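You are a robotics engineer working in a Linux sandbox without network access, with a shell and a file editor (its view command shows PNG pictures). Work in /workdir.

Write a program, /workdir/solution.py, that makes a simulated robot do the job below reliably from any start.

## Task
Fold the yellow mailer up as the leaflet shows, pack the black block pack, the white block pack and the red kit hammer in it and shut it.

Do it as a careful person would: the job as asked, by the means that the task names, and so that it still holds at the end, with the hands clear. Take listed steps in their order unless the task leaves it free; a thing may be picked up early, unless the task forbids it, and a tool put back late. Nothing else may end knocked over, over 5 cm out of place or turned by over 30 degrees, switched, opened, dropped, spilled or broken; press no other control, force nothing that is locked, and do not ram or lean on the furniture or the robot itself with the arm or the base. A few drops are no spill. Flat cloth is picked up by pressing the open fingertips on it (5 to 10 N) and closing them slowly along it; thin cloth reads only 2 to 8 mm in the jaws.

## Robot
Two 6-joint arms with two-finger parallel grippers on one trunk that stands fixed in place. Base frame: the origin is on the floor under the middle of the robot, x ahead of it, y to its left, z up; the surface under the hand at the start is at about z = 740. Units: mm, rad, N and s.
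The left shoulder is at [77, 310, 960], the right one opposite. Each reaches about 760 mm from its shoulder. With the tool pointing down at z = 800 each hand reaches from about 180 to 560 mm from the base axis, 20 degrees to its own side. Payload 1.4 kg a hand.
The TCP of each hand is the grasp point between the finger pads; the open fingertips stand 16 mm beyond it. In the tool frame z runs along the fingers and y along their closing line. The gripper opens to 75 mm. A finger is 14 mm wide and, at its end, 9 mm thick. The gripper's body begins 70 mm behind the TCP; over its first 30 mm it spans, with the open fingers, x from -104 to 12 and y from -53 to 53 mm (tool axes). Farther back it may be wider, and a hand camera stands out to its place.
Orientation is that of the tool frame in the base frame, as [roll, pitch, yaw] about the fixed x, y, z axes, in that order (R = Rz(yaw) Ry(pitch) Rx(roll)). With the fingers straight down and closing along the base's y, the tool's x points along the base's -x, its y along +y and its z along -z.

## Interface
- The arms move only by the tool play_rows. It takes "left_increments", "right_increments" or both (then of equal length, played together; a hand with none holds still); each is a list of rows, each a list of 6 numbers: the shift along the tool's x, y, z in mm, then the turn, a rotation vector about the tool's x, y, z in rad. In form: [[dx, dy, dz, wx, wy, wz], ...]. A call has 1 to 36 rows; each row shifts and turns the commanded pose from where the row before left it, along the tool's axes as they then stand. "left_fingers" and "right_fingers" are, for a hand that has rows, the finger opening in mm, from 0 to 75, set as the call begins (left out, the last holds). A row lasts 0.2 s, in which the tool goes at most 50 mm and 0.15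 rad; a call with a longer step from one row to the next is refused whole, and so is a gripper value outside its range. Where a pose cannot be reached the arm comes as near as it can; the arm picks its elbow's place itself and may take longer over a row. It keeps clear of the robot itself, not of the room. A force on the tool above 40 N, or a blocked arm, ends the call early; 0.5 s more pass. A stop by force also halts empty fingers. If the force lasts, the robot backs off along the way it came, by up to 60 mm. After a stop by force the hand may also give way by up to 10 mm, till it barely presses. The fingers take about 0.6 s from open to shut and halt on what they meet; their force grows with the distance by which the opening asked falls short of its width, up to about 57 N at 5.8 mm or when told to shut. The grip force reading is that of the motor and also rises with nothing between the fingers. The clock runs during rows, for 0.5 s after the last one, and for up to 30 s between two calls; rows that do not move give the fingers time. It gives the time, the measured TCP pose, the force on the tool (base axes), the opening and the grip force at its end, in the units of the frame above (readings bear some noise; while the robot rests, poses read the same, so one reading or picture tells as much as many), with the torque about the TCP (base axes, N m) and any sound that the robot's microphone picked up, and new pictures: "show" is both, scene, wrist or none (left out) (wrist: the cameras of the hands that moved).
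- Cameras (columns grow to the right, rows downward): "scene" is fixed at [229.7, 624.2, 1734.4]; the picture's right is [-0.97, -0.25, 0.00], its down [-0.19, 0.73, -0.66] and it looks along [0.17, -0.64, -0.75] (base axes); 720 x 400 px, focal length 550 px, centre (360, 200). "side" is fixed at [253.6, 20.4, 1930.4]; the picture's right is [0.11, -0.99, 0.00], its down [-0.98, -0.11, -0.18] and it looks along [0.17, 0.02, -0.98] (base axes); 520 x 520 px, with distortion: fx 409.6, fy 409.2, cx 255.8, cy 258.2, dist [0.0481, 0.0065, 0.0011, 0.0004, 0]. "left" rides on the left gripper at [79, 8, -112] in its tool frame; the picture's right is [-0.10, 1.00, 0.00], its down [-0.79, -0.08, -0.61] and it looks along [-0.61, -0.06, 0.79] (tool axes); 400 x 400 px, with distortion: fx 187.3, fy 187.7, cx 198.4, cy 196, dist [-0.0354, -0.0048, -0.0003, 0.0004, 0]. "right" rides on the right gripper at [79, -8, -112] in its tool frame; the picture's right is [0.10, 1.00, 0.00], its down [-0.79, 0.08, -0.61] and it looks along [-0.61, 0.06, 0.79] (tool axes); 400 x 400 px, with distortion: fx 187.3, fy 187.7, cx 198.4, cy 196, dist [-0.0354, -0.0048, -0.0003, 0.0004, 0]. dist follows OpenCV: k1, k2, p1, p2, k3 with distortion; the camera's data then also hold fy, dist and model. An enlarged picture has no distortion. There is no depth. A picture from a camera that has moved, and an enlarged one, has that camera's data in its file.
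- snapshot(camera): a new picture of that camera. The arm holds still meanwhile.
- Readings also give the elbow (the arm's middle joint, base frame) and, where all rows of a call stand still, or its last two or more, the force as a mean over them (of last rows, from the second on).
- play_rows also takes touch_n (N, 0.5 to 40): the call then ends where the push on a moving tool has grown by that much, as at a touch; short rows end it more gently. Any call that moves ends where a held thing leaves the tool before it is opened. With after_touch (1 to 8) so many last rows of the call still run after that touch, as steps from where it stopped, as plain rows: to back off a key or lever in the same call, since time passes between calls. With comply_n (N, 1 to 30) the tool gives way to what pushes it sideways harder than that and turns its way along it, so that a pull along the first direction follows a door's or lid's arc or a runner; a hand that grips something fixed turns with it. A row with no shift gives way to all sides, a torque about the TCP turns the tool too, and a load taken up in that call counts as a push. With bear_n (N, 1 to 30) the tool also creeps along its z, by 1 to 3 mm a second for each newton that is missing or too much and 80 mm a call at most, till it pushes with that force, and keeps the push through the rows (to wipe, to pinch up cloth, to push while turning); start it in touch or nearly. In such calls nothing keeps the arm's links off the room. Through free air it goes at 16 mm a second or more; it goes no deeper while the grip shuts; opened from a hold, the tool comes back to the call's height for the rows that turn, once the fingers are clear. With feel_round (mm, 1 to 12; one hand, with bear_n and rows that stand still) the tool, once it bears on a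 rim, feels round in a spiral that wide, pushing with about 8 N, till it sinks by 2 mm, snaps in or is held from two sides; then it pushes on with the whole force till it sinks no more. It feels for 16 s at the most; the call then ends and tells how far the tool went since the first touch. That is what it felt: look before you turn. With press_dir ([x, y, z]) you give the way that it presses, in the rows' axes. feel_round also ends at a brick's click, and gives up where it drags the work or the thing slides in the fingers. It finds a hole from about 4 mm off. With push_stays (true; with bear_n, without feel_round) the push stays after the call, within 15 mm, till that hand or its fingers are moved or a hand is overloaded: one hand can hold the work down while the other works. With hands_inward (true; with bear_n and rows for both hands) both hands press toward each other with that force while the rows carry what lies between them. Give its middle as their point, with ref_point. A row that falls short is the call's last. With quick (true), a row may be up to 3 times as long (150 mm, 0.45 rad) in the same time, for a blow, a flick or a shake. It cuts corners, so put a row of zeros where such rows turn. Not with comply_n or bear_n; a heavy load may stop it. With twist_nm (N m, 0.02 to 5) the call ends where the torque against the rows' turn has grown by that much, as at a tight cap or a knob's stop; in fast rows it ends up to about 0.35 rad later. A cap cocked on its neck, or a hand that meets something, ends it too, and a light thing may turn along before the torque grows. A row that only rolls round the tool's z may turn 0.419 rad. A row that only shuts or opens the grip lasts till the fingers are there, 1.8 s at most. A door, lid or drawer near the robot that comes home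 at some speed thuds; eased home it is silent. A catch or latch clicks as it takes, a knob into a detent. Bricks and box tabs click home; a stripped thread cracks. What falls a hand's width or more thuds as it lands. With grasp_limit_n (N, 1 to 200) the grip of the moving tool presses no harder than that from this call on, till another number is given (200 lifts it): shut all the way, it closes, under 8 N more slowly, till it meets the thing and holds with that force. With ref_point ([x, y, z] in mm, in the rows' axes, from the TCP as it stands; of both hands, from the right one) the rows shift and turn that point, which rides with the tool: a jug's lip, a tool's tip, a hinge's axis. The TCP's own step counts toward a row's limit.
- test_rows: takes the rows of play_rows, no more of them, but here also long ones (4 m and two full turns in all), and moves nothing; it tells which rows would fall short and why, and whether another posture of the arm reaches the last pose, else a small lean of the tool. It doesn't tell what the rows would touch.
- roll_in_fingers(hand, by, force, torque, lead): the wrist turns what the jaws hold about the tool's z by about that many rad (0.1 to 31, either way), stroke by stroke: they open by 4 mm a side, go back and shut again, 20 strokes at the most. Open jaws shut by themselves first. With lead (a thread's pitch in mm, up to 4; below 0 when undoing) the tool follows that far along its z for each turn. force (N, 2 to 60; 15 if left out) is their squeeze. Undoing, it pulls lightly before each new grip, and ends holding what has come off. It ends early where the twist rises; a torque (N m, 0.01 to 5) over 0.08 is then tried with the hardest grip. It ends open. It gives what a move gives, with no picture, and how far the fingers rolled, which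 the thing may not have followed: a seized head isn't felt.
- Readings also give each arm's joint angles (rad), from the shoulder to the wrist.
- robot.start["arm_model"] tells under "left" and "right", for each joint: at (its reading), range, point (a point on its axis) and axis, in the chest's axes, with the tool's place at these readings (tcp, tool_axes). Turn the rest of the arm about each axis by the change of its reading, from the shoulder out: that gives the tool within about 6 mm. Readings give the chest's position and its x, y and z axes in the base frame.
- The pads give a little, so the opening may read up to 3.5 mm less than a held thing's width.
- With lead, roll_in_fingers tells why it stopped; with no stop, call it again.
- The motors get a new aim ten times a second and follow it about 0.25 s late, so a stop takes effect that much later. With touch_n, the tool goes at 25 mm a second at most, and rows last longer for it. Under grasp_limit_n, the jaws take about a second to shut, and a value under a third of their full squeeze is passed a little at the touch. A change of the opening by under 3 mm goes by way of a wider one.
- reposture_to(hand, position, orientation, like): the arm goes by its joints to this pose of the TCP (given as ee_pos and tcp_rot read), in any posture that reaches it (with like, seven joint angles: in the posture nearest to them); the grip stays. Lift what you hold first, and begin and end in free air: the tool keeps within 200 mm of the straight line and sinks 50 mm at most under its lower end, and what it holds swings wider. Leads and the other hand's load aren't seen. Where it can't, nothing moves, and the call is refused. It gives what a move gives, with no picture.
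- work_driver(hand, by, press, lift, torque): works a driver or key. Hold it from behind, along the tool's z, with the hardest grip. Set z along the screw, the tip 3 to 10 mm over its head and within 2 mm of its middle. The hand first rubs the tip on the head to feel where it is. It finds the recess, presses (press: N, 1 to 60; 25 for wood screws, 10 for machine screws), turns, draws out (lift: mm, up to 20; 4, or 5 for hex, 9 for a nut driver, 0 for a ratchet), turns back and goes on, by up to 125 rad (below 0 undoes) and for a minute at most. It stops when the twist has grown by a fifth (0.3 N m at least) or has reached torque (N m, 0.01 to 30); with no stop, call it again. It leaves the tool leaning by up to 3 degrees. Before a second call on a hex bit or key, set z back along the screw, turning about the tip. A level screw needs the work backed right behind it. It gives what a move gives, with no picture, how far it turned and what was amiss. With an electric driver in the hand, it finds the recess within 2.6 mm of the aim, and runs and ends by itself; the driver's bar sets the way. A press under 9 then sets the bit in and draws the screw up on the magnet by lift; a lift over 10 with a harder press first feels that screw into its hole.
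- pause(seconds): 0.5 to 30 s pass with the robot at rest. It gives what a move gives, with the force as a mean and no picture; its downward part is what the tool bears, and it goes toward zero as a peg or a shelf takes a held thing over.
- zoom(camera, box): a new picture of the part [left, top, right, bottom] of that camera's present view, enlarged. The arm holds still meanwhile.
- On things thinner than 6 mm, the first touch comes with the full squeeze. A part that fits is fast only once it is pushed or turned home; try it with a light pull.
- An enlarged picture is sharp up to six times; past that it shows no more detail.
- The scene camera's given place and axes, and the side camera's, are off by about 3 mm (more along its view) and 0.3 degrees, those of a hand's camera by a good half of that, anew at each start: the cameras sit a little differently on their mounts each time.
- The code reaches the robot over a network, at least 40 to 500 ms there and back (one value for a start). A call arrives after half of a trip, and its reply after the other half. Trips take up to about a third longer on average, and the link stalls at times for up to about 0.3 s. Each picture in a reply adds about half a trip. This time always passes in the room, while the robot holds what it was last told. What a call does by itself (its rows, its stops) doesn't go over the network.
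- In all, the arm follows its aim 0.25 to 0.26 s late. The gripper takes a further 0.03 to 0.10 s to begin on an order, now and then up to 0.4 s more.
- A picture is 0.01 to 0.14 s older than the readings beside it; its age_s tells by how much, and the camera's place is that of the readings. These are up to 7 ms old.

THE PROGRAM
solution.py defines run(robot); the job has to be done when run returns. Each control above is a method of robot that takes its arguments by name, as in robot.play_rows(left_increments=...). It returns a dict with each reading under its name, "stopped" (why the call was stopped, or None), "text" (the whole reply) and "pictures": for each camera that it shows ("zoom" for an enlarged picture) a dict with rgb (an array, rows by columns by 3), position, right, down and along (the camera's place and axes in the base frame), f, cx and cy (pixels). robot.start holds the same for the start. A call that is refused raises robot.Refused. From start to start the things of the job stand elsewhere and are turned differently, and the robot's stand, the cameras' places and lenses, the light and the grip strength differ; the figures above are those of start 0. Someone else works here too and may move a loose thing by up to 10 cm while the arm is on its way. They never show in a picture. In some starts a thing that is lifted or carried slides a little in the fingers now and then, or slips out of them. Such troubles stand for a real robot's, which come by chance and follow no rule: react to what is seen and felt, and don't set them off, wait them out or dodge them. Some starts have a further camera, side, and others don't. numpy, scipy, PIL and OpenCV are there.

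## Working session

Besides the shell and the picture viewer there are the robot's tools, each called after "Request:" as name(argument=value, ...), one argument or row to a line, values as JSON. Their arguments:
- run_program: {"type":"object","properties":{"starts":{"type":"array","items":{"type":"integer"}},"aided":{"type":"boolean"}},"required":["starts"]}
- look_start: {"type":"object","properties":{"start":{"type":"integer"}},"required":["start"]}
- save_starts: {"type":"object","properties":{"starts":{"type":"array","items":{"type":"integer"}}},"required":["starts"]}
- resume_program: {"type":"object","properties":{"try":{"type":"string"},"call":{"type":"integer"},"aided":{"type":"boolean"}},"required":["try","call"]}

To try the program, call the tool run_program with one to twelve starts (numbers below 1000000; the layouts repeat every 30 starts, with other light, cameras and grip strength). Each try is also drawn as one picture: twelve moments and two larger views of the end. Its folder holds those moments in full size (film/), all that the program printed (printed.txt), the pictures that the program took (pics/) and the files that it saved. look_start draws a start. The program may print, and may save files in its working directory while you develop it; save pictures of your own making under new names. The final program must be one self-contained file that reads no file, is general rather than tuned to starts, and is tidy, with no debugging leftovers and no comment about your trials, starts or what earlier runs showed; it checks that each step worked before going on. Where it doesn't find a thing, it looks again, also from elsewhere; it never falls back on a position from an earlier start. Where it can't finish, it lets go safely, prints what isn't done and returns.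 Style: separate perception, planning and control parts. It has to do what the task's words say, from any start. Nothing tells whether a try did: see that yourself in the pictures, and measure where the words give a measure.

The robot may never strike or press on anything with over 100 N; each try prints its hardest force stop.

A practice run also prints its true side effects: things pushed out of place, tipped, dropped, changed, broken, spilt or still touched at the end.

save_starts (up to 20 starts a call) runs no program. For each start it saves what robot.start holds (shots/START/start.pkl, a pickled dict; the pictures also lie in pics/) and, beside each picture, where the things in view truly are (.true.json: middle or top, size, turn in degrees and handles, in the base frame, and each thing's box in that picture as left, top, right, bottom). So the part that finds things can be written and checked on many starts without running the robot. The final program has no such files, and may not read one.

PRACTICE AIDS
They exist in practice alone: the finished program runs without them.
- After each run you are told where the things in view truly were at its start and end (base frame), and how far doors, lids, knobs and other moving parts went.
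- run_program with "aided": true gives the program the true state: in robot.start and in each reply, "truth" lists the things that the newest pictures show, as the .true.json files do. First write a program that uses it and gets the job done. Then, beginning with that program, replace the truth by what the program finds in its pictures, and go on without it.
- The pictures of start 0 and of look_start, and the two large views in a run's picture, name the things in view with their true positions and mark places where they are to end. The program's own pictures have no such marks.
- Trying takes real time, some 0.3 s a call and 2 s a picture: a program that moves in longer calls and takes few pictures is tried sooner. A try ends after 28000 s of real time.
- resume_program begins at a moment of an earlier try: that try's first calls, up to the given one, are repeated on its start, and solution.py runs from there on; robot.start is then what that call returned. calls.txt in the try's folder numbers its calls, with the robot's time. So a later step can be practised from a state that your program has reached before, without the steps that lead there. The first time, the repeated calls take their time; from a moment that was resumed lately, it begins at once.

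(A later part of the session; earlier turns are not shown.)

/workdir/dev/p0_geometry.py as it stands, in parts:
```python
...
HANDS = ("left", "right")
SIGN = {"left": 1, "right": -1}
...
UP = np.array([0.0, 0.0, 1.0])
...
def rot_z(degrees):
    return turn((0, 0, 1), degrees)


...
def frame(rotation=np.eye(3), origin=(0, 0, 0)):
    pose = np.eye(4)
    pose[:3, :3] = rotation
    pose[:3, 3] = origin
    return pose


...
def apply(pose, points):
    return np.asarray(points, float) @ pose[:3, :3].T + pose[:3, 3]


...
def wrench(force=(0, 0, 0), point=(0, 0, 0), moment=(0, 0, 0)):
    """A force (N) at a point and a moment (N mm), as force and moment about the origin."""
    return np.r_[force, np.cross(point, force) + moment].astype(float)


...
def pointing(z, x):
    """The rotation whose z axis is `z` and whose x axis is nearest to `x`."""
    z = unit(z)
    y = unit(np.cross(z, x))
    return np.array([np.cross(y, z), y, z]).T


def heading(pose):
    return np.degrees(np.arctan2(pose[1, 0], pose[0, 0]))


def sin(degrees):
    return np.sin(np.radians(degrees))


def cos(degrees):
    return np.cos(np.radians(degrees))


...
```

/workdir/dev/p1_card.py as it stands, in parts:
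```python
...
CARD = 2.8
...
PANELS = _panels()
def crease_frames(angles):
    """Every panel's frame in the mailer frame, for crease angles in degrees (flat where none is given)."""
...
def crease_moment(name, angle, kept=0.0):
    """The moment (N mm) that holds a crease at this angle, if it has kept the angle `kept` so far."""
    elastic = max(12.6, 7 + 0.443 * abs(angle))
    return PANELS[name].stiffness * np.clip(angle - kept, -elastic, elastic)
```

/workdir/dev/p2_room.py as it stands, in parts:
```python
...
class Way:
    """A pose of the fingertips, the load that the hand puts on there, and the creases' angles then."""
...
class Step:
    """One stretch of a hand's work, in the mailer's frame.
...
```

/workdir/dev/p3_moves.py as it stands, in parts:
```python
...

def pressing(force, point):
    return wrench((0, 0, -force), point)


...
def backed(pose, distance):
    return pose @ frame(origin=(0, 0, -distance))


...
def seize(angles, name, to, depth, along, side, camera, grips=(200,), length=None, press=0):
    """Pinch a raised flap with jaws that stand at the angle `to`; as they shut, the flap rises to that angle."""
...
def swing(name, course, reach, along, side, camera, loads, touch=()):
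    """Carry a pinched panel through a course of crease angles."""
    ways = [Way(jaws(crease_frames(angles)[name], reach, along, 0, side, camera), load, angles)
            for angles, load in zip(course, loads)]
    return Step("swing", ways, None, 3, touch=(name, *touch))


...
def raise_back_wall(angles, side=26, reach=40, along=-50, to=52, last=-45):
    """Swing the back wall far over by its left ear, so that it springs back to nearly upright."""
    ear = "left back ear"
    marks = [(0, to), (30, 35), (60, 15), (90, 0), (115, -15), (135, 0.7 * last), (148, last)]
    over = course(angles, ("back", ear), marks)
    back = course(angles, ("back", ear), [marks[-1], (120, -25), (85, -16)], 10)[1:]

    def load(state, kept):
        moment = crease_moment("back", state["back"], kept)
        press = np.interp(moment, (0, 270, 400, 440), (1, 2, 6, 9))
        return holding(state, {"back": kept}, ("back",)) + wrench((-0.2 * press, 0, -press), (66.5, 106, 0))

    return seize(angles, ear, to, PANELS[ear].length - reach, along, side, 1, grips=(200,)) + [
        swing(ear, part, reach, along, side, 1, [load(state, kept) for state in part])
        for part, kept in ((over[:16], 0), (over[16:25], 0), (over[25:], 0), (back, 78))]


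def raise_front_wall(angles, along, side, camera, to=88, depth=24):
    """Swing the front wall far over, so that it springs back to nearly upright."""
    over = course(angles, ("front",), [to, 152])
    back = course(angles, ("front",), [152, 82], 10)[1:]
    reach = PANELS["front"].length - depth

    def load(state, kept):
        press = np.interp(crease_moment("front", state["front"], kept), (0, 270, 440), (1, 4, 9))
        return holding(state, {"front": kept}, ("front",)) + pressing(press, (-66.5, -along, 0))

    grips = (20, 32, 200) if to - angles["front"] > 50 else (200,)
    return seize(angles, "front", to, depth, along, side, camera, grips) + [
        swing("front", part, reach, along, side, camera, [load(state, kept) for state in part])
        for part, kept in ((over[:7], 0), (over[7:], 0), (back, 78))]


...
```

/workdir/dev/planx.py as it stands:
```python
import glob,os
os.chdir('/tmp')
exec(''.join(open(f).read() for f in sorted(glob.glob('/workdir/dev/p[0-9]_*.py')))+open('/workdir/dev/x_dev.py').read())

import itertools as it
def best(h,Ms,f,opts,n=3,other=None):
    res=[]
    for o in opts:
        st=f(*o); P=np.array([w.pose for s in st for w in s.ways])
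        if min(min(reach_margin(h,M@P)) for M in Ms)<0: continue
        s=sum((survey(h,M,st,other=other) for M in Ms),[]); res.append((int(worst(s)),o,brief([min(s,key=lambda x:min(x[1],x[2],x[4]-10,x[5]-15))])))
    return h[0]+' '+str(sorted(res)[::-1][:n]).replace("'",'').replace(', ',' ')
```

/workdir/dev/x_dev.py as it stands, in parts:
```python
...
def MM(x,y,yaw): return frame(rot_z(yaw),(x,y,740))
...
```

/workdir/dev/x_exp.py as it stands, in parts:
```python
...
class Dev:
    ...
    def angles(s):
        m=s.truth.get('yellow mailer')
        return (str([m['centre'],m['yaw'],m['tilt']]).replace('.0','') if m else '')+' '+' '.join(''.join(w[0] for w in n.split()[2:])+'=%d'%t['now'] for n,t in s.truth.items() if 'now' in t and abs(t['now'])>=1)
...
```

```bash
cd /workdir; ls start0/pics; ls runs/045_start0 runs/045_start0/pics | head -40; cat runs/045_start0/log.txt | cut -c1-200 | tail -40; cat dev/x_exp.py | head -160; cat dev/geo.py
```

```text
000_left.json
000_left.png
000_right.json
000_right.png
000_scene.json
000_scene.png
000_side.json
000_side.png
runs/045_start0:
back.pkl
calls.txt
film
film.png
log.txt
pics
printed.txt
solution.py

runs/045_start0/pics:
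123_zoom.json
123_zoom.png
124_zoom.json
124_zoom.png
  plan over r44 c24lo p116 g75 | down r53 c18lo p133 g121 | over r44 c24lo p116 g75 | over r44 c24lo p116 g75
69 down r [ 92 147  19] err [-2  2  4] 0deg f [ 0.9 -0.8 -2. ] w 33.8 | [426, -251, 742, 26, 0] lbe=27 lfe=-2 fw=74
70 close r [ 94 146  20] err [-1  1  5] 0deg f [ 0.8 -0.5 -2.8] w 18.1 | [426, -251, 742, 25, 0] lbe=26 lfe=-2 fw=74
71 squeeze r [ 94 127  44] err [ -1 -10  14] 4deg f [ 1.3  0.8 -5.4] w 1.7 | [426, -250, 742, 26, 0] lbe=62 lfe=-2 fw=74
72 squeeze r [ 94 122  46] err [0 0 6] 1deg f [ 0.9 -0.5 -3.1] w 1.7 | [427, -250, 742, 25, 0] lbe=66 lfe=-2 fw=74
73 swing r [ 95 128  44] err [0 1 7] 0deg f [ 0.9 -1.  -3.1] w 1.7 | [427, -250, 742, 26, 0] lbe=60 lfe=-2 fw=74
75 released r [ 78 154  82] err [-2  0 -1] 1deg f [ 0.3 -0.1  0.2] w 50.2 | [427, -250, 742, 26, 0] lbe=47 lfe=-2 fw=74
  plan swing r11 c4lw p136 g333 | swing r11 c4lw p136 g333 | swing r41 c16lw p108 g258 | swing r41 c16lw p108 g258
79 down l [117 133  37] err [1 1 5] 0deg f [-0.3 -0.8 -1. ] w 25.2 | [427, -250, 742, 26, 0] lbe=47 lfe=-2 rfe=-2
80 close l [118 131  37] err [ 2 -1  5] 1deg f [-0.3 -0.5 -1. ] w 2.3 | [429, -249, 742, 26, 0] lbe=50 lfe=-2 fw=74
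81 squeeze l [118 131  37] err [1 0 4] 1deg f [-0.3 -0.6 -0.8] w 1.8 | [429, -249, 742, 26, 0] lbe=50 lfe=-2 fw=74
82 swing l [ 64 146  51] err [-3  0 -1] 1deg f [ 0.5 -0.3 -2.4] w 1.7 | [425, -260, 742, 24, 0] lfe=-2 bw=86 fw=74
83 swing l [ 40 141  50] err [-6  1 -2] 2deg f [-0.   0.2 -6.2] w 1.6 | [425, -262, 741, 23, 0] lbe=-28 lfe=-2 bw=135 fw=73
84 swing l [ 37 136  54] err [-2  2  2] 2deg f [-0.6 -1.2 -9.9] w 1.6 | [425, -262, 741, 23, 0] lbe=-41 lfe=-2 bw=142 fw=73
85 paused l [ 35 137  52] err [-4  3  0] 2deg f [-0.4 -1.  -9.5] w 1.6 | [422, -263, 742, 22, 0] lbe=-40 lfe=-2 bw=144 fw=73
  plan swing r44 c4lw p120 g275 | swing r44 c4lw p120 g275 | swing r44 c4lw p120 g275 | swing r44 c4lw p120 g275
86 swing l [ 80 145  49] err [-2  1 -1] 1deg f [-0.1 -0.2 -1.1] w 1.6 | [405, -254, 755, 13, 5] lbe=-2 llw=1 lwt=2 low=2 lfe=-2 bw=86 rfe=-2 fw=73
88 released l [ 98 191  70] err [ 0 -1 -3] 1deg f [0.  1.6 1.4] w 49.9 | [406, -253, 741, 13, 0] lbe=-2 lfe=-2 bw=84 rfe=-2
# ---------------------------------------------------------------- dev harness
import pickle,sys,os
sys.path.insert(0,'/workdir/dev')
import geo
np.set_printoptions(precision=1,suppress=True,linewidth=200)
LOG=open('log.txt','w')
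def log(*a): print(*a,file=LOG,flush=True)
def aim(az,tilt,roll=0): return rot_z(az)@rot_y(-tilt)@rot_z(roll)@DOWN
def axes(z,x):
    z=unit(z); y=unit(np.cross(z,x)); return np.array([np.cross(y,z),y,z]).T
class Dev:
    def __init__(s,robot):
        s.robot=robot; s.r=robot.start; s.n=0; s.push={h:np.zeros(3) for h in HANDS}; s.at={h:np.zeros(3) for h in HANDS}
        s.cmd={h:read_tip(s.r,h) for h in HANDS}; s.err={h:ArmErrors(h) for h in HANDS}; s.goal={h:s.cmd[h].copy() for h in HANDS}
    def save(s,name):
        pickle.dump({k:v for k,v in s.__dict__.items() if k not in('robot','err')}|{'ev':{h:s.err[h].values for h in HANDS}},open(name+'.pkl','wb')); print('saved',name,'at call',s.n)
    def load(s,path):
        d=pickle.load(open('/workdir/runs/'+path+'.pkl','rb')); s.__dict__.update(d)
        for h in HANDS: s.err[h].values=d['ev'][h]
    def call(s,name,**k):
        s.n+=1; r=getattr(s.robot,name)(**k)
        if 'time' in r:
            s.r=r
            for l in r['text'].split('\n'):
                if not l.startswith(('stops so far','time:','left_','right_','chest ','left joints allow','right joints allow')): log('   TEXT',l)
        if r.get('stopped') and not k.get('touch_n'): raise RuntimeError(r['stopped'])
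        if 'truth' in r: s.truth={t['name']:t for t in r['truth']}
        return r
    def tip(s,h): return s.err[h].true_tip(read_joints(s.r,h))
    def sync(s):
        t=s.truth['yellow mailer']; s.M=frame(rot_z(t['yaw']+90),[*t['centre'][:2],740])
    def angles(s):
        m=s.truth.get('yellow mailer')
        return (str([m['centre'],m['yaw'],m['tilt']]).replace('.0','') if m else '')+' '+' '.join(''.join(w[0] for w in n.split()[2:])+'=%d'%t['now'] for n,t in s.truth.items() if 'now' in t and abs(t['now'])>=1)
    def move(s,step=30,rot=6,note='',**k):
        paths={h:k.pop(h) for h in HANDS if h in k}; seq={}
        for h,P in paths.items():
            P=P if isinstance(P,list) else [P]; L=[]; a=s.goal[h]; fa=s.push[h]; F=[]
            for b in P:
                b,fb=b if isinstance(b,tuple) else (b,(0,0,0)); fb=s.M[:3,:3]@fb
                b=s.M@b; d,g=gap(a,b); n=int(max(1,np.ceil(d/step),np.ceil(g/rot),np.ceil(np.linalg.norm(fb-fa)/1.5)))
                L+=[blend(a,b,(i+1)/n) for i in range(n)]; F+=[fa+(fb-fa)*(i+1)/n for i in range(n)]; a=b; fa=fb
            s.push[h]=fa
            mg=min(reach_margin(h,T) for T in L)
            if mg<0: raise RuntimeError(("margin",note,h,mg,solve_joints(h,min(L,key=lambda T:reach_margin(h,T)))[0]))
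            if mg<2: log('   MARGIN',note,h,round(mg),solve_joints(h,min(L,key=lambda T:reach_margin(h,T)))[0])
            s.goal[h]=a; seq[h]=[forward(h,s.err[h].motor_joints(T,f,s.at[h])) for T,f in zip(L,F)]
        n=max(map(len,seq.values()))
        wd={h:k.get(h+'_fingers',s.r[h+'_width']) for h in HANDS}; gp=[]
        for i in range(n):
            B=[arm_balls(h,solve_joints(h,seq[h][min(i,len(seq[h])-1)] if h in seq else s.cmd[h])[0],wd[h]) for h in HANDS]
            B2=[B[j] if h in seq else arm_balls(h,read_joints(s.r,h),wd[h]) for j,h in enumerate(HANDS)]
            gp.append(min(ball_gap(*B),ball_gap(*B2)))
        if min(gp)<12: raise RuntimeError(('armgap',note,min(gp)))
        if min(gp)<25: log('   ARMGAP',note,round(min(gp)))
        for i in range(0,n,36):
            kk=dict(k)
            for h,L in seq.items():
                L=L+[L[-1]]*(n-len(L)); rows=[]
                for T in L[i:i+36]:
                    d=TIP@inverse(s.cmd[h])@T@inverse(TIP); rows.append([float(x) for x in (*d[:3,3],*rotvec(d))]); s.cmd[h]=T
                kk[h+'_increments']=rows
            s.call('play_rows',**kk)
        for h in paths:
            t=apply(inverse(s.M)@s.tip(h),s.at[h]); g=apply(inverse(s.M)@s.goal[h],s.at[h]); q=read_joints(s.r,h); tq=np.radians(solve_joints(h,s.cmd[h])[0]-q)*JOINT_STIFFNESS; W=1/np.array([.5,.5,.5,.06,.06,.06]); fe=np.linalg.lstsq(lever_arms(h,q,s.at[h]).T*W[:,None],tq*W,rcond=None)[0]
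            log(s.n,note,h[0],'at',t,'err',t-g,'push',fe@s.M[:3,:3],'F',round(np.linalg.norm(s.r[h+'_wrist_force'])),'w',s.r[h+'_width'],s.r['stopped'] or '','|',s.angles())
        return s.r
    def zoom(s,cam,p,size):
        c=s.robot.start['pictures'].get(cam) if False else s.cams[cam]
        q=apply(inverse(geo.camT(c)),apply(s.M,p)); uv=geo.pix(c,q); r=size/2*c['f']/q[2]; H,W=c['rgb'].shape[:2]; rx=r*W/H
        return s.call('zoom',camera=cam,box=[int(max(0,uv[0]-rx)),int(max(0,uv[1]-r)),int(min(W,uv[0]+rx)),int(min(H,uv[1]+r))])['pictures']['zoom']
    def look(s,p=(0,0,30),size=330):
        for cam in('scene','side'): s.zoom(cam,p,size)
    def calibrate(s):
        s.cams={c:s.r['pictures'][c] for c in('scene','side')}
        t=[t for t in s.r['truth'] if t['name']=='yellow mailer'][0]; s.M=frame(rot_z(t['yaw']+90),[*t['centre'][:2],740])
        sm={}
        for h in('right','left'):
            b=np.array([60,300*SIGN[h]]); views=[]; shots=[]
            for (u,v,z,tilt,side,roll) in [(90,0,150,10,0,0),(70,60,120,25,20,50),(70,-60,120,25,-20,-50),(100,0,100,35,0,0),(40,-50,130,10,20,-60),(40,50,130,10,-20,60)]:
                p=apply(s.M,(u,v+(60 if h=='left' else 0),z)); d=p[:2]-b; az=np.degrees(np.arctan2(d[1],d[0]))
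                while True:
                    T=frame(rot_z(az)@rot_y(-tilt)@rot_x(side)@rot_z(roll)@DOWN,p)
                    if reach_margin(h,T)>15 or tilt>60: break
                    tilt+=3
                s.move(**{h:inverse(s.M)@T}); c=s.call('snapshot',camera=h)['pictures'][h]; shots.append((s.r,c))
            mx=np.max([c['rgb'].max(2) for r,c in shots],0); mask=cv2.dilate((mx<110).astype(np.uint8),np.ones((9,9)))>0
            for r,c in shots:
                c['self']=mask; T0=inverse(geo.camT(c))@s.M; best=None; P,N=geo.outline(); Mk=cv2.GaussianBlur(geo.ymask(c['rgb']).astype(np.float32),(0,0),2)
                for a in range(-9,10):
                  for bb in range(-9,10):
                   for g in (-3,0,3):
                    T=frame(rot_x(a)@rot_y(bb)@rot_z(g))@T0
                    i=geo.pix(c,apply(T,P-N*5));o=geo.pix(c,apply(T,P+N*5))
                    sc=(map_coordinates(Mk,i.T[::-1],order=1,mode='nearest')-map_coordinates(Mk,o.T[::-1],order=1,mode='nearest')).sum()
                    if best is None or sc>best[0]: best=(sc,T)
                T,res,ok,uv=geo.edgefit(c,best[1],(12,8,6,4,3,2,2))
                views.append((read_joints(r,h),inverse(read_tip(r,h))@geo.camT(c),s.M@inverse(T)))
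            print(h,s.err[h].fit(views),s.err[h].values)
            s.goal[h]=s.err[h].true_tip(solve_joints(h,s.cmd[h])[0])
            s.move(**{h:inverse(s.M)@frame(aim(-20*-SIGN[h]*0,10),[330,-450 if h=='right' else 200,960])})
def HF(o,d):
    d=np.array([*d,0.]); return frame(np.array([d,np.cross(UP,d),UP]).T,(*o,0))
HFS={'front':HF((-66.5,0),(-1,0)),'back':HF((66.5,0),(1,0)),'right':HF((0,-108),(0,-1)),'left':HF((0,108),(0,1))}
def tool(H,x,y,z,lean=0,cam=1,off=0,side=0):
    """fingertip pose in hinge frame H; lean>0 points inward; cam=+1: camera toward +y; off: the point (x,y,z) lies that far outward of the middle; side>0 points toward +y"""
    R=rot_y(lean)@rot_x(side)@axes((0,0,-1),(0,cam,0)); out=rot_y(lean)@(1,0,0)
    return H@frame(R,np.array([x,y,z])-off*out)
def span(d,h,H,L,y,cam,a=55,press=16,grip=15,gapmm=5,side=0):
    x=L+gapmm; d.at[h]=np.array([0,-8.*cam,0]); P=lambda z:tool(H,x,y,z,2,cam,37.5,side)
    assert (inverse(H)@P(0))[0,1]*cam>0
    d.move(**{h:[P(110),P(12)],h+'_fingers':75},note='over')
    d.move(**{h:[P(2),(P(2),(0,0,-press))]},step=3,rot=2,note='press')
    d.move(**{h:[(P(2),(0,0,-press))]*9,h+'_fingers':0},grasp_limit_n=grip,note='close')
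    w=d.r[h+'_width']; assert w>L-15,w
    d.at[h]=np.array([0,-(w/2+9)*cam,0]); x0=apply(inverse(d.M@H)@d.tip(h),d.at[h])[0]; Q=lambda t,dx=0,z=3:tool(H,x0+dx,y,z,-t,cam,-w/2-9,side)
    d.move(**{h:[(Q(a),(0,0,-press))]},rot=4,note='span')
    d.move(**{h:[(Q(a),(0,0,-2)),Q(a,-5,8)],h+'_fingers':75},note='open')
    d.move(**{h:[Q(30,0,100)]},note='away')
def hold(d,h,p,az,tilt,f=9,w=0,roll=0):
    R=aim(az,tilt,roll); d.at[h]=np.zeros(3)
    d.move(**{h:[frame(R,(*p,100)),frame(R,(*p,12))],h+'_fingers':w},step=25,note='over')
    d.move(**{h:[frame(R,(*p,4)),(frame(R,(*p,4)),(0,0,-f))]},step=3,note='hold')
def unhold(d,h,z=100):
    T=inverse(d.M)@d.goal[h]; d.move(**{h:[T,frame(origin=(0,0,15))@T,frame(origin=(0,0,z))@T]},step=15,note='unhold')
def park(d,h): d.move(**{h:inverse(d.M)@frame(aim(0,10),[330,-480 if h=='right' else 230,980])},note='park')
def S(a): return np.sin(np.radians(a))
def C(a): return np.cos(np.radians(a))
def pinch(H,th,r,y,cam,side=0): return tool(H,r*C(th),y,1.4+r*S(th),90-th,cam,0,side)
def squeeze_up(d,h,H,L,y,cam,rest,grip=20,side=0):
    d.at[h]=np.zeros(3); xe=L*C(rest)+1; dep=L*S(rest)
    P=lambda z:tool(H,xe+4,y,z,0,cam,37.5,side)
    d.move(**{h:[P(90),P(14)],h+'_fingers':75},note='over')
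    d.move(**{h:[P(5),(P(5),(0,0,-4))]},step=3,note='down')
    d.move(**{h:[(P(5),(0,0,-4))]*6,h+'_fingers':0},grasp_limit_n=grip,note='close')
    Q=lambda t:(tool(H,L*C(t)-dep/np.tan(np.radians(t))/2,y,2+L*S(t)-dep,0,cam,0,side),(0,0,-4))
    d.move(**{h:[Q(t) for t in np.linspace(rest+5,35,5)],h+'_fingers':0},grasp_limit_n=grip*1.6,note='rise')
    d.move(**{h:[Q(t) for t in np.linspace(40,60,5)],h+'_fingers':0},grasp_limit_n=200,note='rise')
    d.move(**{h:[Q(t) for t in np.linspace(65,90,5)]},note='rise')
    return L-dep
def press_over(d,h,H,r,y,cam,th=125,side=0,end=176,f=4):
    d.at[h]=np.zeros(3)
    d.move(**{h:[(pinch(H,t,r,y,cam,side),(0,0,-f)) for t in np.linspace(95,th,7)]},note='turn')
    def P(t,lean,w,push=0):
        n=H[:3,:3]@(-S(t),0,C(t))
        return tool(H,r*C(t)+1.4*S(t),y,1.4+r*S(t)-1.4*C(t),lean,cam,w/2,side),push*n+(0,0,-2)
    for w in (12,22,32):
        d.move(**{h:[P(th,90-th,w,5)],h+'_fingers':w},note='open')
    d.move(**{h:[P(t,l,32,7) for t,l in zip(np.linspace(th,150,6),np.linspace(90-th,-10,6))]},note='push')
    d.move(**{h:[P(t,l,32,p) for t,l,p in zip(np.linspace(155,end,5),np.linspace(-8,0,5),np.linspace(9,16,5))]},note='flat')
    d.move(**{h:[P(t,0,32,p) for t,p in zip(np.linspace(end,130,7),np.linspace(10,0,7))]},note='back')
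    d.move(**{h:[tool(H,-10,y,85,0,cam,16,side),tool(H,-10,y,130,0,cam,16,side)]},step=10,note='up')
import numpy as np, cv2
from scipy.spatial.transform import Rotation as Rot
from scipy.optimize import least_squares
from scipy.ndimage import map_coordinates
np.set_printoptions(precision=2,suppress=True,linewidth=200)
DOWN=np.diag([-1.,1,-1])
def Rz(a): return Rot.from_euler('z',a,degrees=True).as_matrix()
def Ry(a): return Rot.from_euler('y',a,degrees=True).as_matrix()
def Rx(a): return Rot.from_euler('x',a,degrees=True).as_matrix()
def TT(R=np.eye(3),p=(0,0,0)):
    T=np.eye(4);T[:3,:3]=R;T[:3,3]=p;return T
def inv(T): return TT(T[:3,:3].T,-T[:3,:3].T@T[:3,3])
def ap(T,P): return np.asarray(P)@T[:3,:3].T+T[:3,3]
def about(p,a,ang):
    R=Rot.from_rotvec(np.array(a,float)*ang).as_matrix(); return TT(R,np.array(p)-R@p)
SIDE={'left':1,'right':-1}
JP=np.array([[60,0,-41],[80,0,0],[80,0,264],[325,0,324],[364.5,0,250],[325,0,214.7]],float)
JA=np.array([[0,0,1],[0,1,0],[0,1,0],[0,1,0],[1,0,0],[0,0,1]],float)
def joints(r,h):
    q=np.array(r[h+'_joint angles'])[[0,1,3,4,5,6]]-np.array([0,0,1,1,1,0])*np.pi/2; s=SIDE[h]
    return q*[-s,1,1,1,s,s]
def chain(h,q):
    T=TT(p=[0,300*SIDE[h],960]); out=[]
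    for i in range(6): T=T@about(JP[i],JA[i],q[i]); out.append(T)
    return out
def fk(h,q): return chain(h,q)[-1]@TT(DOWN,[281,0,83.7])
def tool(r,h): return TT(Rot.from_euler('xyz',r[h+'_tcp_rot']).as_matrix(),r[h+'_ee_pos'])
def camT(c): 
    R=np.array([c['right'],c['down'],c['along']]).T; u,_,v=np.linalg.svd(R); return TT(u@v,c['position'])
def pix(c,Q):
    x,y=Q[...,0]/Q[...,2],Q[...,1]/Q[...,2]
    if 'dist' in c:
        k1,k2,p1,p2,k3=c['dist']; r=np.minimum(x*x+y*y,3); g=1+k1*r+k2*r*r+k3*r**3
        x,y=x*g+2*p1*x*y+p2*(r+2*x*x),y*g+p1*(r+2*y*y)+2*p2*x*y
    return np.stack([c['f']*x+c['cx'],c.get('fy',c['f'])*y+c['cy']],-1)
HALF=[(-137.7,11),(-137.7,106),(-135.5,106),(-133,143),(-119.5,167.5),(-74,167.5),(-69.7,163.5),None,(-68.2,168),(-68.2,180.2),(-64,180.2),(-61,255.3),(-48,255.3),None,(-22,255.3),(22,255.3),None,(48,255.3),(61,255.3),(64,180.2),(68.2,180.2),(68.2,168),None,(69.7,163.5),(74,167.5),(119.5,167.5),(133,143),(135.3,110),None,(142,104),(144.5,113),(152.5,128),(171,145),(194.5,159),(239,159),(260,98),(267.3,98),None,(268,92.7),(310,92.7),(319,91),(326,86),(330.7,79),(332.5,70),(332.5,0)]
def outline(step=5):
    P=[];N=[]
    segs=[(a,b) for a,b in zip(HALF,HALF[1:]) if a and b]
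    for s in (-1,1):
        o=[(21,99.7),(49,99.7),(49,104.3),(21,104.3)]
        q=[(s*u,v) for u,v in o][::s]
        segs+=[(q[0],q[1]),(q[2],q[3]),(q[1],q[2]),(q[3],q[0])]
    for a,b in segs:
        a=np.array(a,float);b=np.array(b,float);L=np.linalg.norm(b-a);n=max(1,int(L/step));d=(b-a)/L
        for t in (np.arange(n)+.5)/n:
            for s in(1,-1):
                p=a+t*(b-a); P.append([p[0],s*p[1],2.8]); N.append([-d[1],s*d[0],0])
    return np.array(P),np.array(N)
def yellow(rgb):
    f=rgb.astype(np.float32); return (f[...,0]+f[...,1])/2-f[...,2]
def ymask(rgb):
    f=cv2.GaussianBlur(rgb.astype(np.float32),(0,0),.7); return (f[...,2]<.5*f[...,1])&(f[...,0]>60)&(f[...,1]>.62*f[...,0])&(f[...,1]<f[...,0])
def delta(x): return TT(Rot.from_rotvec(x[3:6]).as_matrix(),x[:3])
def edgefit(c,T,ranges=(25,14,8,4,3,2)):
    """T: mailer->camera"""
    P,N=outline(); Y=cv2.GaussianBlur(yellow(c['rgb']),(0,0),.7); H,W=Y.shape; Mk=ymask(c['rgb']).astype(np.float32); G=c['rgb'].astype(np.float32).max(2)
    for rg in ranges:
        Q=ap(T,P); uv=pix(c,Q); n=pix(c,ap(T,P+N*.5))-uv; t=pix(c,ap(T,P+np.cross(N,[0,0,1])*.5))-uv
        t/=np.linalg.norm(t,axis=1)[:,None]; m=np.stack([-t[:,1],t[:,0]],1); m*=np.sign((m*n).sum(1))[:,None]
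        ok=(Q[:,2]>30)&(uv[:,0]>3)&(uv[:,0]<W-4)&(uv[:,1]>3)&(uv[:,1]<H-4)
        if 'self' in c: ok[ok]&=~c['self'][uv[ok,1].astype(int),uv[ok,0].astype(int)]
        s=np.arange(-rg,rg+.01,.25); S=uv[:,None]+s[None,:,None]*m[:,None]
        def at(I,o): return map_coordinates(I,[S[...,1]+o*m[:,None,1],S[...,0]+o*m[:,None,0]],order=1,mode='nearest')
        g=(at(Y,-.75)-at(Y,.75))*at(Mk,-2)
        if 'self' in c: g*=1-at(c['self'].astype(np.float32),0)
        k=(g*np.exp(-.5*(s/rg)**2)).argmax(1); i=np.arange(len(k)); ok&=g[i,k]>14
        for _ in range(6):
            k=np.clip(k,1,len(s)-2); k=k+(g[i,k+1]>g[i,k])*1-(g[i,k-1]>g[i,k])*1
        k=np.clip(k,1,len(s)-2); w=np.maximum(g-.6*g[i,k][:,None],0)*(abs(s[None]-s[k][:,None])<1.6)
        e=uv+m*((w*s).sum(1)/(w.sum(1)+1e-9))[:,None]
        f=lambda x:((pix(c,ap(T@delta(x*[1,1,1,.01,.01,.01]),P[ok]))-e[ok])*m[ok]).sum(1)
        r=least_squares(f,np.zeros(6),loss='cauchy',f_scale=max(.3,rg/8)); T=T@delta(r.x*[1,1,1,.01,.01,.01])
    return T,r.fun,ok,uv
```

View /workdir/start0/pics/000_side.png

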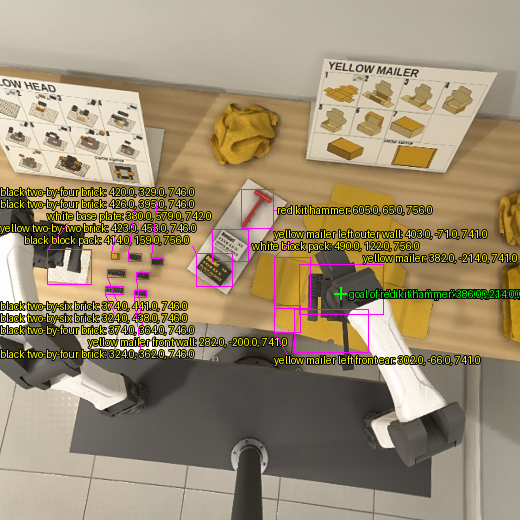

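View /workdir/start0/pics/000_scene.png

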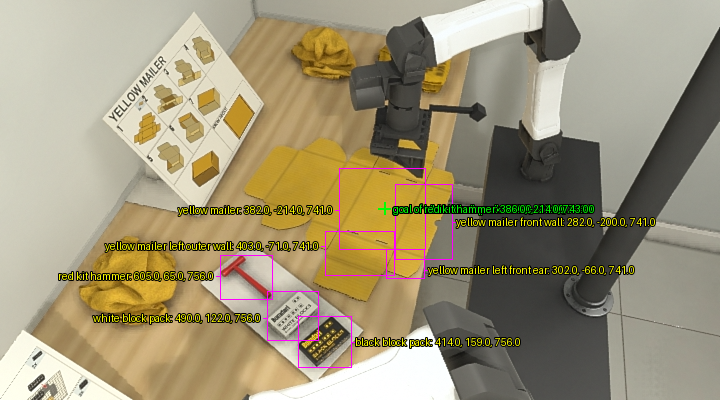

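```bash
cd /workdir; cat runs/041_start0/solution.py | sed -n '/^def run/,$p'; echo ------; cat runs/040_start0/solution.py | sed -n '/^def run/,$p'; echo -----; cat runs/045_start0/solution.py | sed -n '/^def run/,$p'; ls runs/040_start0 runs/041_start0; cut -c1-150 runs/040_start0/log.txt | tail -14
```

```text
def run(robot):
    d=Dev(robot); d.load_('040_start0/front'); d.sync(); e='left back ear'
    d.do('right',span(d.angles,e,-35,-15,1,62)); d.park('right'); d.sync(); d.save('spanned')
    d.do('left',raise_back_wall(d.angles,to=52)); d.release('left'); d.park('left'); d.look(); d.save('back')
------
def run(robot):
    d=Dev(robot); d.load_('005_start0/cal'); d.sync(); e='left back ear'
    d.drag('right',(410,-220))
    d.do('right',span({},'front',30,-15,-1,42)); d.sync()
    st=lift_front_wall(d.angles,30,15,1); st[-1].ways+=[Way(jaws(crease_frames({'front':a})['front'],54.2,30,0,15,1),angles={'front':a}) for a in(80,62)]
    d.do('right',st); d.carry('right',MM(415,-235,28)); d.release('right'); d.sync(); d.angles['front']=48; d.park('right'); d.save('carried')
    d.do('left',raise_front_wall(d.angles,-50,35,-1)); d.release('left'); d.sync(); d.angles['front']=78; d.park('left'); d.save('front')
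    d.do('right',span(d.angles,e,-35,-15,1,52)); d.park('right'); d.sync(); d.save('spanned')
    d.do('left',raise_back_wall(d.angles,to=52)); d.release('left'); d.park('left'); d.look(); d.save('back')
-----
def run(robot):
    d=Dev(robot); d.load_('041_start0/spanned'); d.sync(); e='left back ear'
    d.do('right',stand_up(d.angles,e,-28,-15,1,0.5,20)); d.release('right'); d.park('right'); d.sync(); d.angles[e]=50
    st=raise_back_wall(d.angles); d.do('left',st[:-1]); d.call('pause',seconds=30); d.note('left','paused'); d.do('left',st[-1:],go=False); d.release('left'); d.sync(); d.angles.update({'back':72,e:-12}); d.park('left'); d.look(); d.save('back')
runs/040_start0:
back.pkl
calls.txt
carried.pkl
film
film.png
front.pkl
log.txt
pics
printed.txt
solution.py
spanned.pkl

runs/041_start0:
back.pkl
calls.txt
film
film.png
log.txt
pics
printed.txt
solution.py
spanned.pkl
62 close r [101 143   3] err [0 4 2] 1deg f [  0.2  -0.4 -14.9] w 51.0 | [424, -249, 742, 26, 0] lfe=-2 fw=74
63 span r [100 126  29] err [-1  0 -4] 1deg f [ -0.7   0.5 -11.8] w 51.2 | [424, -249, 742, 26, 0] lbe=51 lfe=-2 fw=74
64 open r [102 123  44] err [0 3 6] 1deg f [ 0.3 -0.  -1.4] w 75.0 | [424, -250, 742, 26, 0] lbe=20 lfe=-2 fw=74
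65 away r [100 133  85] err [-1  0  0] 1deg f [ 0.2 -0.  -0.2] w 75.0 | [424, -250, 742, 26, 0] lbe=20 lfe=-2 fw=74
  plan over r27 c22t p219 g416 | down r25 c8t p215 g408 | squeeze r16 c6t p214 g399 | swing r16 c6lw p133 g331 | swing r42 c6lw p120 g276 | swing r37 
  RESYNC [-0.   1.3 -2.   0.7 -0.5 -0.2]
69 over l [130 154  31] err [3 0 4] 0deg f [-0.5 -0.5 -0.8] w 29.7 | [424, -250, 742, 26, 0] lbe=20 lfe=-2 rfe=-2
70 down l [119 145  16] err [0 2 3] 0deg f [-0.2 -0.8 -0.9] w 29.7 | [424, -250, 742, 26, 0] lbe=20 lfe=-2 rfe=-2
71 squeeze l [119 141  16] err [  1  10 -17] 3deg f [-0.2 -0.7 -0.9] w 0.0 | [420, -280, 742, 31, 0] lbe=20 lfe=-1 rfe=-2
72 swing l [ 64 158  32] err [ -3  12 -21] 4deg f [-0.2  1.6  1.6] w 0.0 | [420, -280, 742, 31, 0] lbe=20 lfe=-1 rfe=-2 fw=74
73 swing l [ 31 180   7] err [-15  41 -48] 11deg f [-0.   0.2  0.5] w 0.0 | [420, -280, 742, 31, 0] lbe=20 lfe=-1 rfe=-2 fw=74
74 swing l [ 15 183   3] err [-18  51 -49] 12deg f [-0.4 -1.  -3.7] w 0.0 | [419, -280, 742, 31, 0] lbe=20 lfe=-1 fw=74 rfe=-2
75 swing l [ 73 151  42] err [ -4   5 -10] 2deg f [0.1 0.6 0.5] w 0.0 | [420, -282, 742, 31, 0] lbe=20 lfe=-1 rfe=-2 fw=74
77 released l [ 85 196  73] err [ 0  0 -2] 0deg f [0.  0.7 0.6] w 50.0 | [420, -282, 742, 31, 0] lbe=20 lfe=-1 rfe=-2 fw=74
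```

```bash
cd /workdir; python3 - <<'E'
import json,glob,numpy as np
for s in range(20):
    T={}
    for f in glob.glob(f'shots/{s}/pics/*.true.json'):
        d=json.load(open(f)); d=d if isinstance(d,list) else d.get('things',d)
        for t in d: T[t['name']]=t
    if s==0: print(list(T)); print(T['yellow mailer'])
    m=T['yellow mailer']
    print(s,np.round(m['centre'][:2]).astype(int),round(m['yaw']+90),' | '.join('%s %s %d'%(n.split()[0],np.round(T[n].get('centre',T[n].get('top'))[:2]).astype(int),T[n]['yaw']) for n in('black block pack','white block pack','red kit hammer') if n in T))
E
```

```text
['yellow mailer', 'black block pack', 'yellow mailer inside', 'white block pack', 'red kit hammer', 'black two-by-six brick', 'yellow two-by-two brick', 'white base plate', 'black two-by-four brick', 'yellow mailer front wall', 'yellow mailer left front ear', 'yellow mailer left outer wall']
{'name': 'yellow mailer', 'centre': [382.0, -214.0, 741.0], 'size': [216.0, 133.0, 3.0], 'yaw': -98.0, 'tilt': 0, 'foot_top_z': [740.0, 743.0]}
0 [ 382 -214] -8 black [414 159] -121 | white [490 122] -118 | red [605  65] -26
1 [ 374 -225] -3 black [582 260] 118 | white [511 214] 121 | red [403 144] -147
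2 [ 423 -228] 18 black [368 215] -108 | white [450 195] -105 | red [575 166] -13
3 [ 330 -202] -5 black [358 154] -68 | white [433 193] -64 | red [547 252] 27
4 [ 431 -262] 21 black [639 212] 103 | white [558 186] 106 | red [436 147] -162
5 [ 451 -257] -25 black [628  91] 88 | white [543  87] 91 | red [415  81] -177
6 [ 372 -120] -9 black [572 366] 179 | white [577 281] -178 | red [586 153] -86
7 [ 404 -243] 18 black [417  65] -78 | white [498  90] -74 | red [620 128] 17
8 [ 317 -217] 10 black [452  41] -14 | white [465 124] -11 | red [485 251] 81
9 [363 -97] 28 black [292 278] -103 | white [376 266] -100 | red [502 247] -8
10 [ 441 -199] -6 black [379 136] -94 | white [463 138] -90 | red [591 141] 1
11 [ 396 -294] -8 black [385  68] -93 | white [470  71] -89 | red [598  76] 2
12 [ 404 -240] -38 black [491 372] -167 | white [518 292] -163 | red [558 170] -72
13 [ 380 -107] 29 black [530 251] 83 | white [445 253] 87 | red [317 256] 178
14 [ 405 -179] -14 black [580 197] 95 | white [496 182] 98 | red [370 160] -170
15 [ 398 -217] -35 black [372 189] -102 | white [456 179] -99 | red [583 163] -7
16 [ 385 -174] -16 black [544 378] 158 | white [520 296] 161 | red [482 174] -107
17 [ 353 -228] 10 black [583 320] 162 | white [565 237] 166 | red [537 112] -103
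18 [ 353 -218] -36 black [300 228] -104 | white [384 215] -101 | red [510 194] -9
19 [ 343 -207] 16 black [531 364] 160 | white [509 282] 163 | red [476 158] -105
```

```bash
cd /workdir; python3 - <<'E'
s=open('dev/p3_moves.py').read()
s=s.replace('''    return seize(angles, ear, to, PANELS[ear].length - reach, along, side, 1, grips=(200,)) + [
        swing(ear, part, reach, along, side, 1, [load(state, kept) for state in part])
        for part, kept in ((over[:16], 0), (over[16:25], 0), (over[25:], 0), (back, 78))]
''','''    there, home = (swing(ear, part, reach, along, side, 1, [load(state, kept) for state in part])
                   for part, kept in ((over, 0), (back, 86)))
    there.hold = SETTING
    return seize(angles, ear, to, PANELS[ear].length - reach, along, side, 1) + [there, home]
''').replace("[marks[-1], (120, -25), (85, -16)]","[marks[-1], (120, -22), (92, -8)]")
s=s.replace('''    return seize(angles, "front", to, depth, along, side, camera, grips) + [
        swing("front", part, reach, along, side, camera, [load(state, kept) for state in part])
        for part, kept in ((over[:7], 0), (over[7:], 0), (back, 78))]
''','''    there, home = (swing("front", part, reach, along, side, camera, [load(state, kept) for state in part])
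                   for part, kept in ((over, 0), (back, 86)))
    there.hold = SETTING
    return seize(angles, "front", to, depth, along, side, camera, grips) + [there, home]
''').replace('[152, 82]','[152, 88]')
s=s.replace('def pressing(','SETTING = 12\nTIP_CORNERS = np.array([(x, y, 0) for x in (-7, 7) for y in (-8, 8)], float)\n\n\ndef pressing(')
s+='''

def fingertip_on(panel, reach, along, rotation):
    """The pose in which shut fingers, turned so, touch a panel's underside at this point."""
    normal = panel[:3, 2]
    support = (TIP_CORNERS @ rotation.T @ normal).max()
    return frame(rotation, apply(panel, (reach, along, -CARD / 2)) - support * normal)


def push_ear(angles, name, rotation, most=132, reach=46, height=22):
    """Push an ear round with the shut fingers and keep it there until its crease has set."""
    kept = 0.654 * most - 7

    def way(angle, kept=None):
        state = dict(angles, **{name: angle})
        panel = crease_frames(state)[name]
        along = (height - panel[2, 3]) / panel[2, 1]
        force = 0 if kept is None else crease_moment(name, angle, kept) / reach
        return Way(fingertip_on(panel, reach, along, rotation),
                   wrench(force * panel[:3, 2], apply(panel, (reach, along, 0))), state)

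    start, end = way(angles.get(name, 0) - 14).pose, way(kept - 14).pose
    there = Step("push", [way(a, 0) for a in np.linspace(angles.get(name, 0), most, 18)], 0, touch=(name,))
    there.hold = SETTING
    return [Step("over", [Way(backed(start, 70), angles=angles), Way(start)], 0), there,
            Step("back", [way(a, kept) for a in np.linspace(most, kept, 6)], 0, touch=(name,)),
            Step("away", [Way(end), Way(backed(end, 70))], 0, pace=15)]
'''
open('dev/p3_moves.py','w').write(s)
E
cat > /tmp/t.py <<'E'
exec(open('/workdir/dev/planx.py').read())
A={'front':85,'back':85}
def lean(az,tilt,roll): # hand stands toward az (M frame) from the tip; roll 0: camera up... 
    z=-np.array([sin(tilt)*cos(az),sin(tilt)*sin(az),cos(tilt)]); return pointing(z,UP)@rot_z(roll)
for Ms in ([MM(410,-240,20)],[MM(400,-240,0)],[MM(400,-240,-15)]):
  print(np.round(Ms[0][:2,3]),round(heading(Ms[0])))
  for h in HANDS:
    s=SIGN[h]
    for e in('front','back'):
        print(' ',e,best(h,Ms,lambda az,t,r:push_ear(A,f'{h} {e} ear',lean(s*az,t,r)),list(it.product((70,90,110,130,150),(15,30,45,60),(0,90,180,-90))),3))
E
time python3 /tmp/t.py
```

```text
[ 410. -240.] 20
  front l [(-1 (90 45 180) over r44 c-1lfe p16) (-1 (90 30 180) over r67 c-1lfe p33) (-6 (70 45 180) over r51 c-6lfe p57)]
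  back l [(0 (110 60 90) push r29 c0lw p60) (-4 (90 60 90) push r43 c-4lw p80) (-5 (130 60 90) over r19 c-5lbe p55)]
  front r [(6 (110 30 0) over r16 c6rfe p161) (4 (130 45 -90) over r17 c4rfe p82) (2 (150 15 -90) over r42 c2rfe p98)]
  back r [(-6 (150 60 -90) over r28 c-6rbe p171) (-6 (150 30 -90) over r41 c-6rw p232) (-6 (130 45 -90) over r6 c-6rbe p227)]
[ 400. -240.] 0
  front l [(3 (110 45 180) over r41 c3lfe p51) (2 (150 15 90) over r2 c2lfe p50) (0 (130 30 90) over r25 c0lfe p12)]
  back l [(0 (110 60 90) push r44 c0lw p110) (-4 (90 60 90) push r37 c-4lw p145) (-5 (130 60 90) over r36 c-5lbe p117)]
  front r [(6 (110 30 0) over r36 c6rfe p72) (2 (150 15 -90) over r39 c2rfe p50) (2 (110 15 0) over r42 c2rfe p71)]
  back r [(-5 (130 60 -90) over r28 c-5rbe p123) (-5 (110 45 0) over r19 c-5rbe p239) (-6 (150 60 -90) over r32 c-6rbe p99)]
[ 400. -240.] -15
  front l [(4 (130 45 90) over r40 c4lfe p37) (3 (110 45 180) over r53 c3lfe p125) (2 (150 15 90) over r25 c2lfe p77)]
  back l [(0 (110 60 90) push r38 c0lw p160) (-5 (130 60 90) over r46 c-5lbe p179) (-6 (150 60 90) over r32 c-6lbe p145)]
  front r [(2 (150 15 -90) over r23 c2rfe p34) (-1 (90 30 180) over r3 c-1rfe p47) (-1 (90 30 0) over r37 c-1rfe p37)]
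  back r [(0 (110 60 -90) push r28 c0rw p64) (-2 (90 45 0) over r11 c-2t p215) (-5 (130 60 -90) over r28 c-5rbe p62)]
real	0m33.354s
user	0m33.307s
sys	0m0.152s
```

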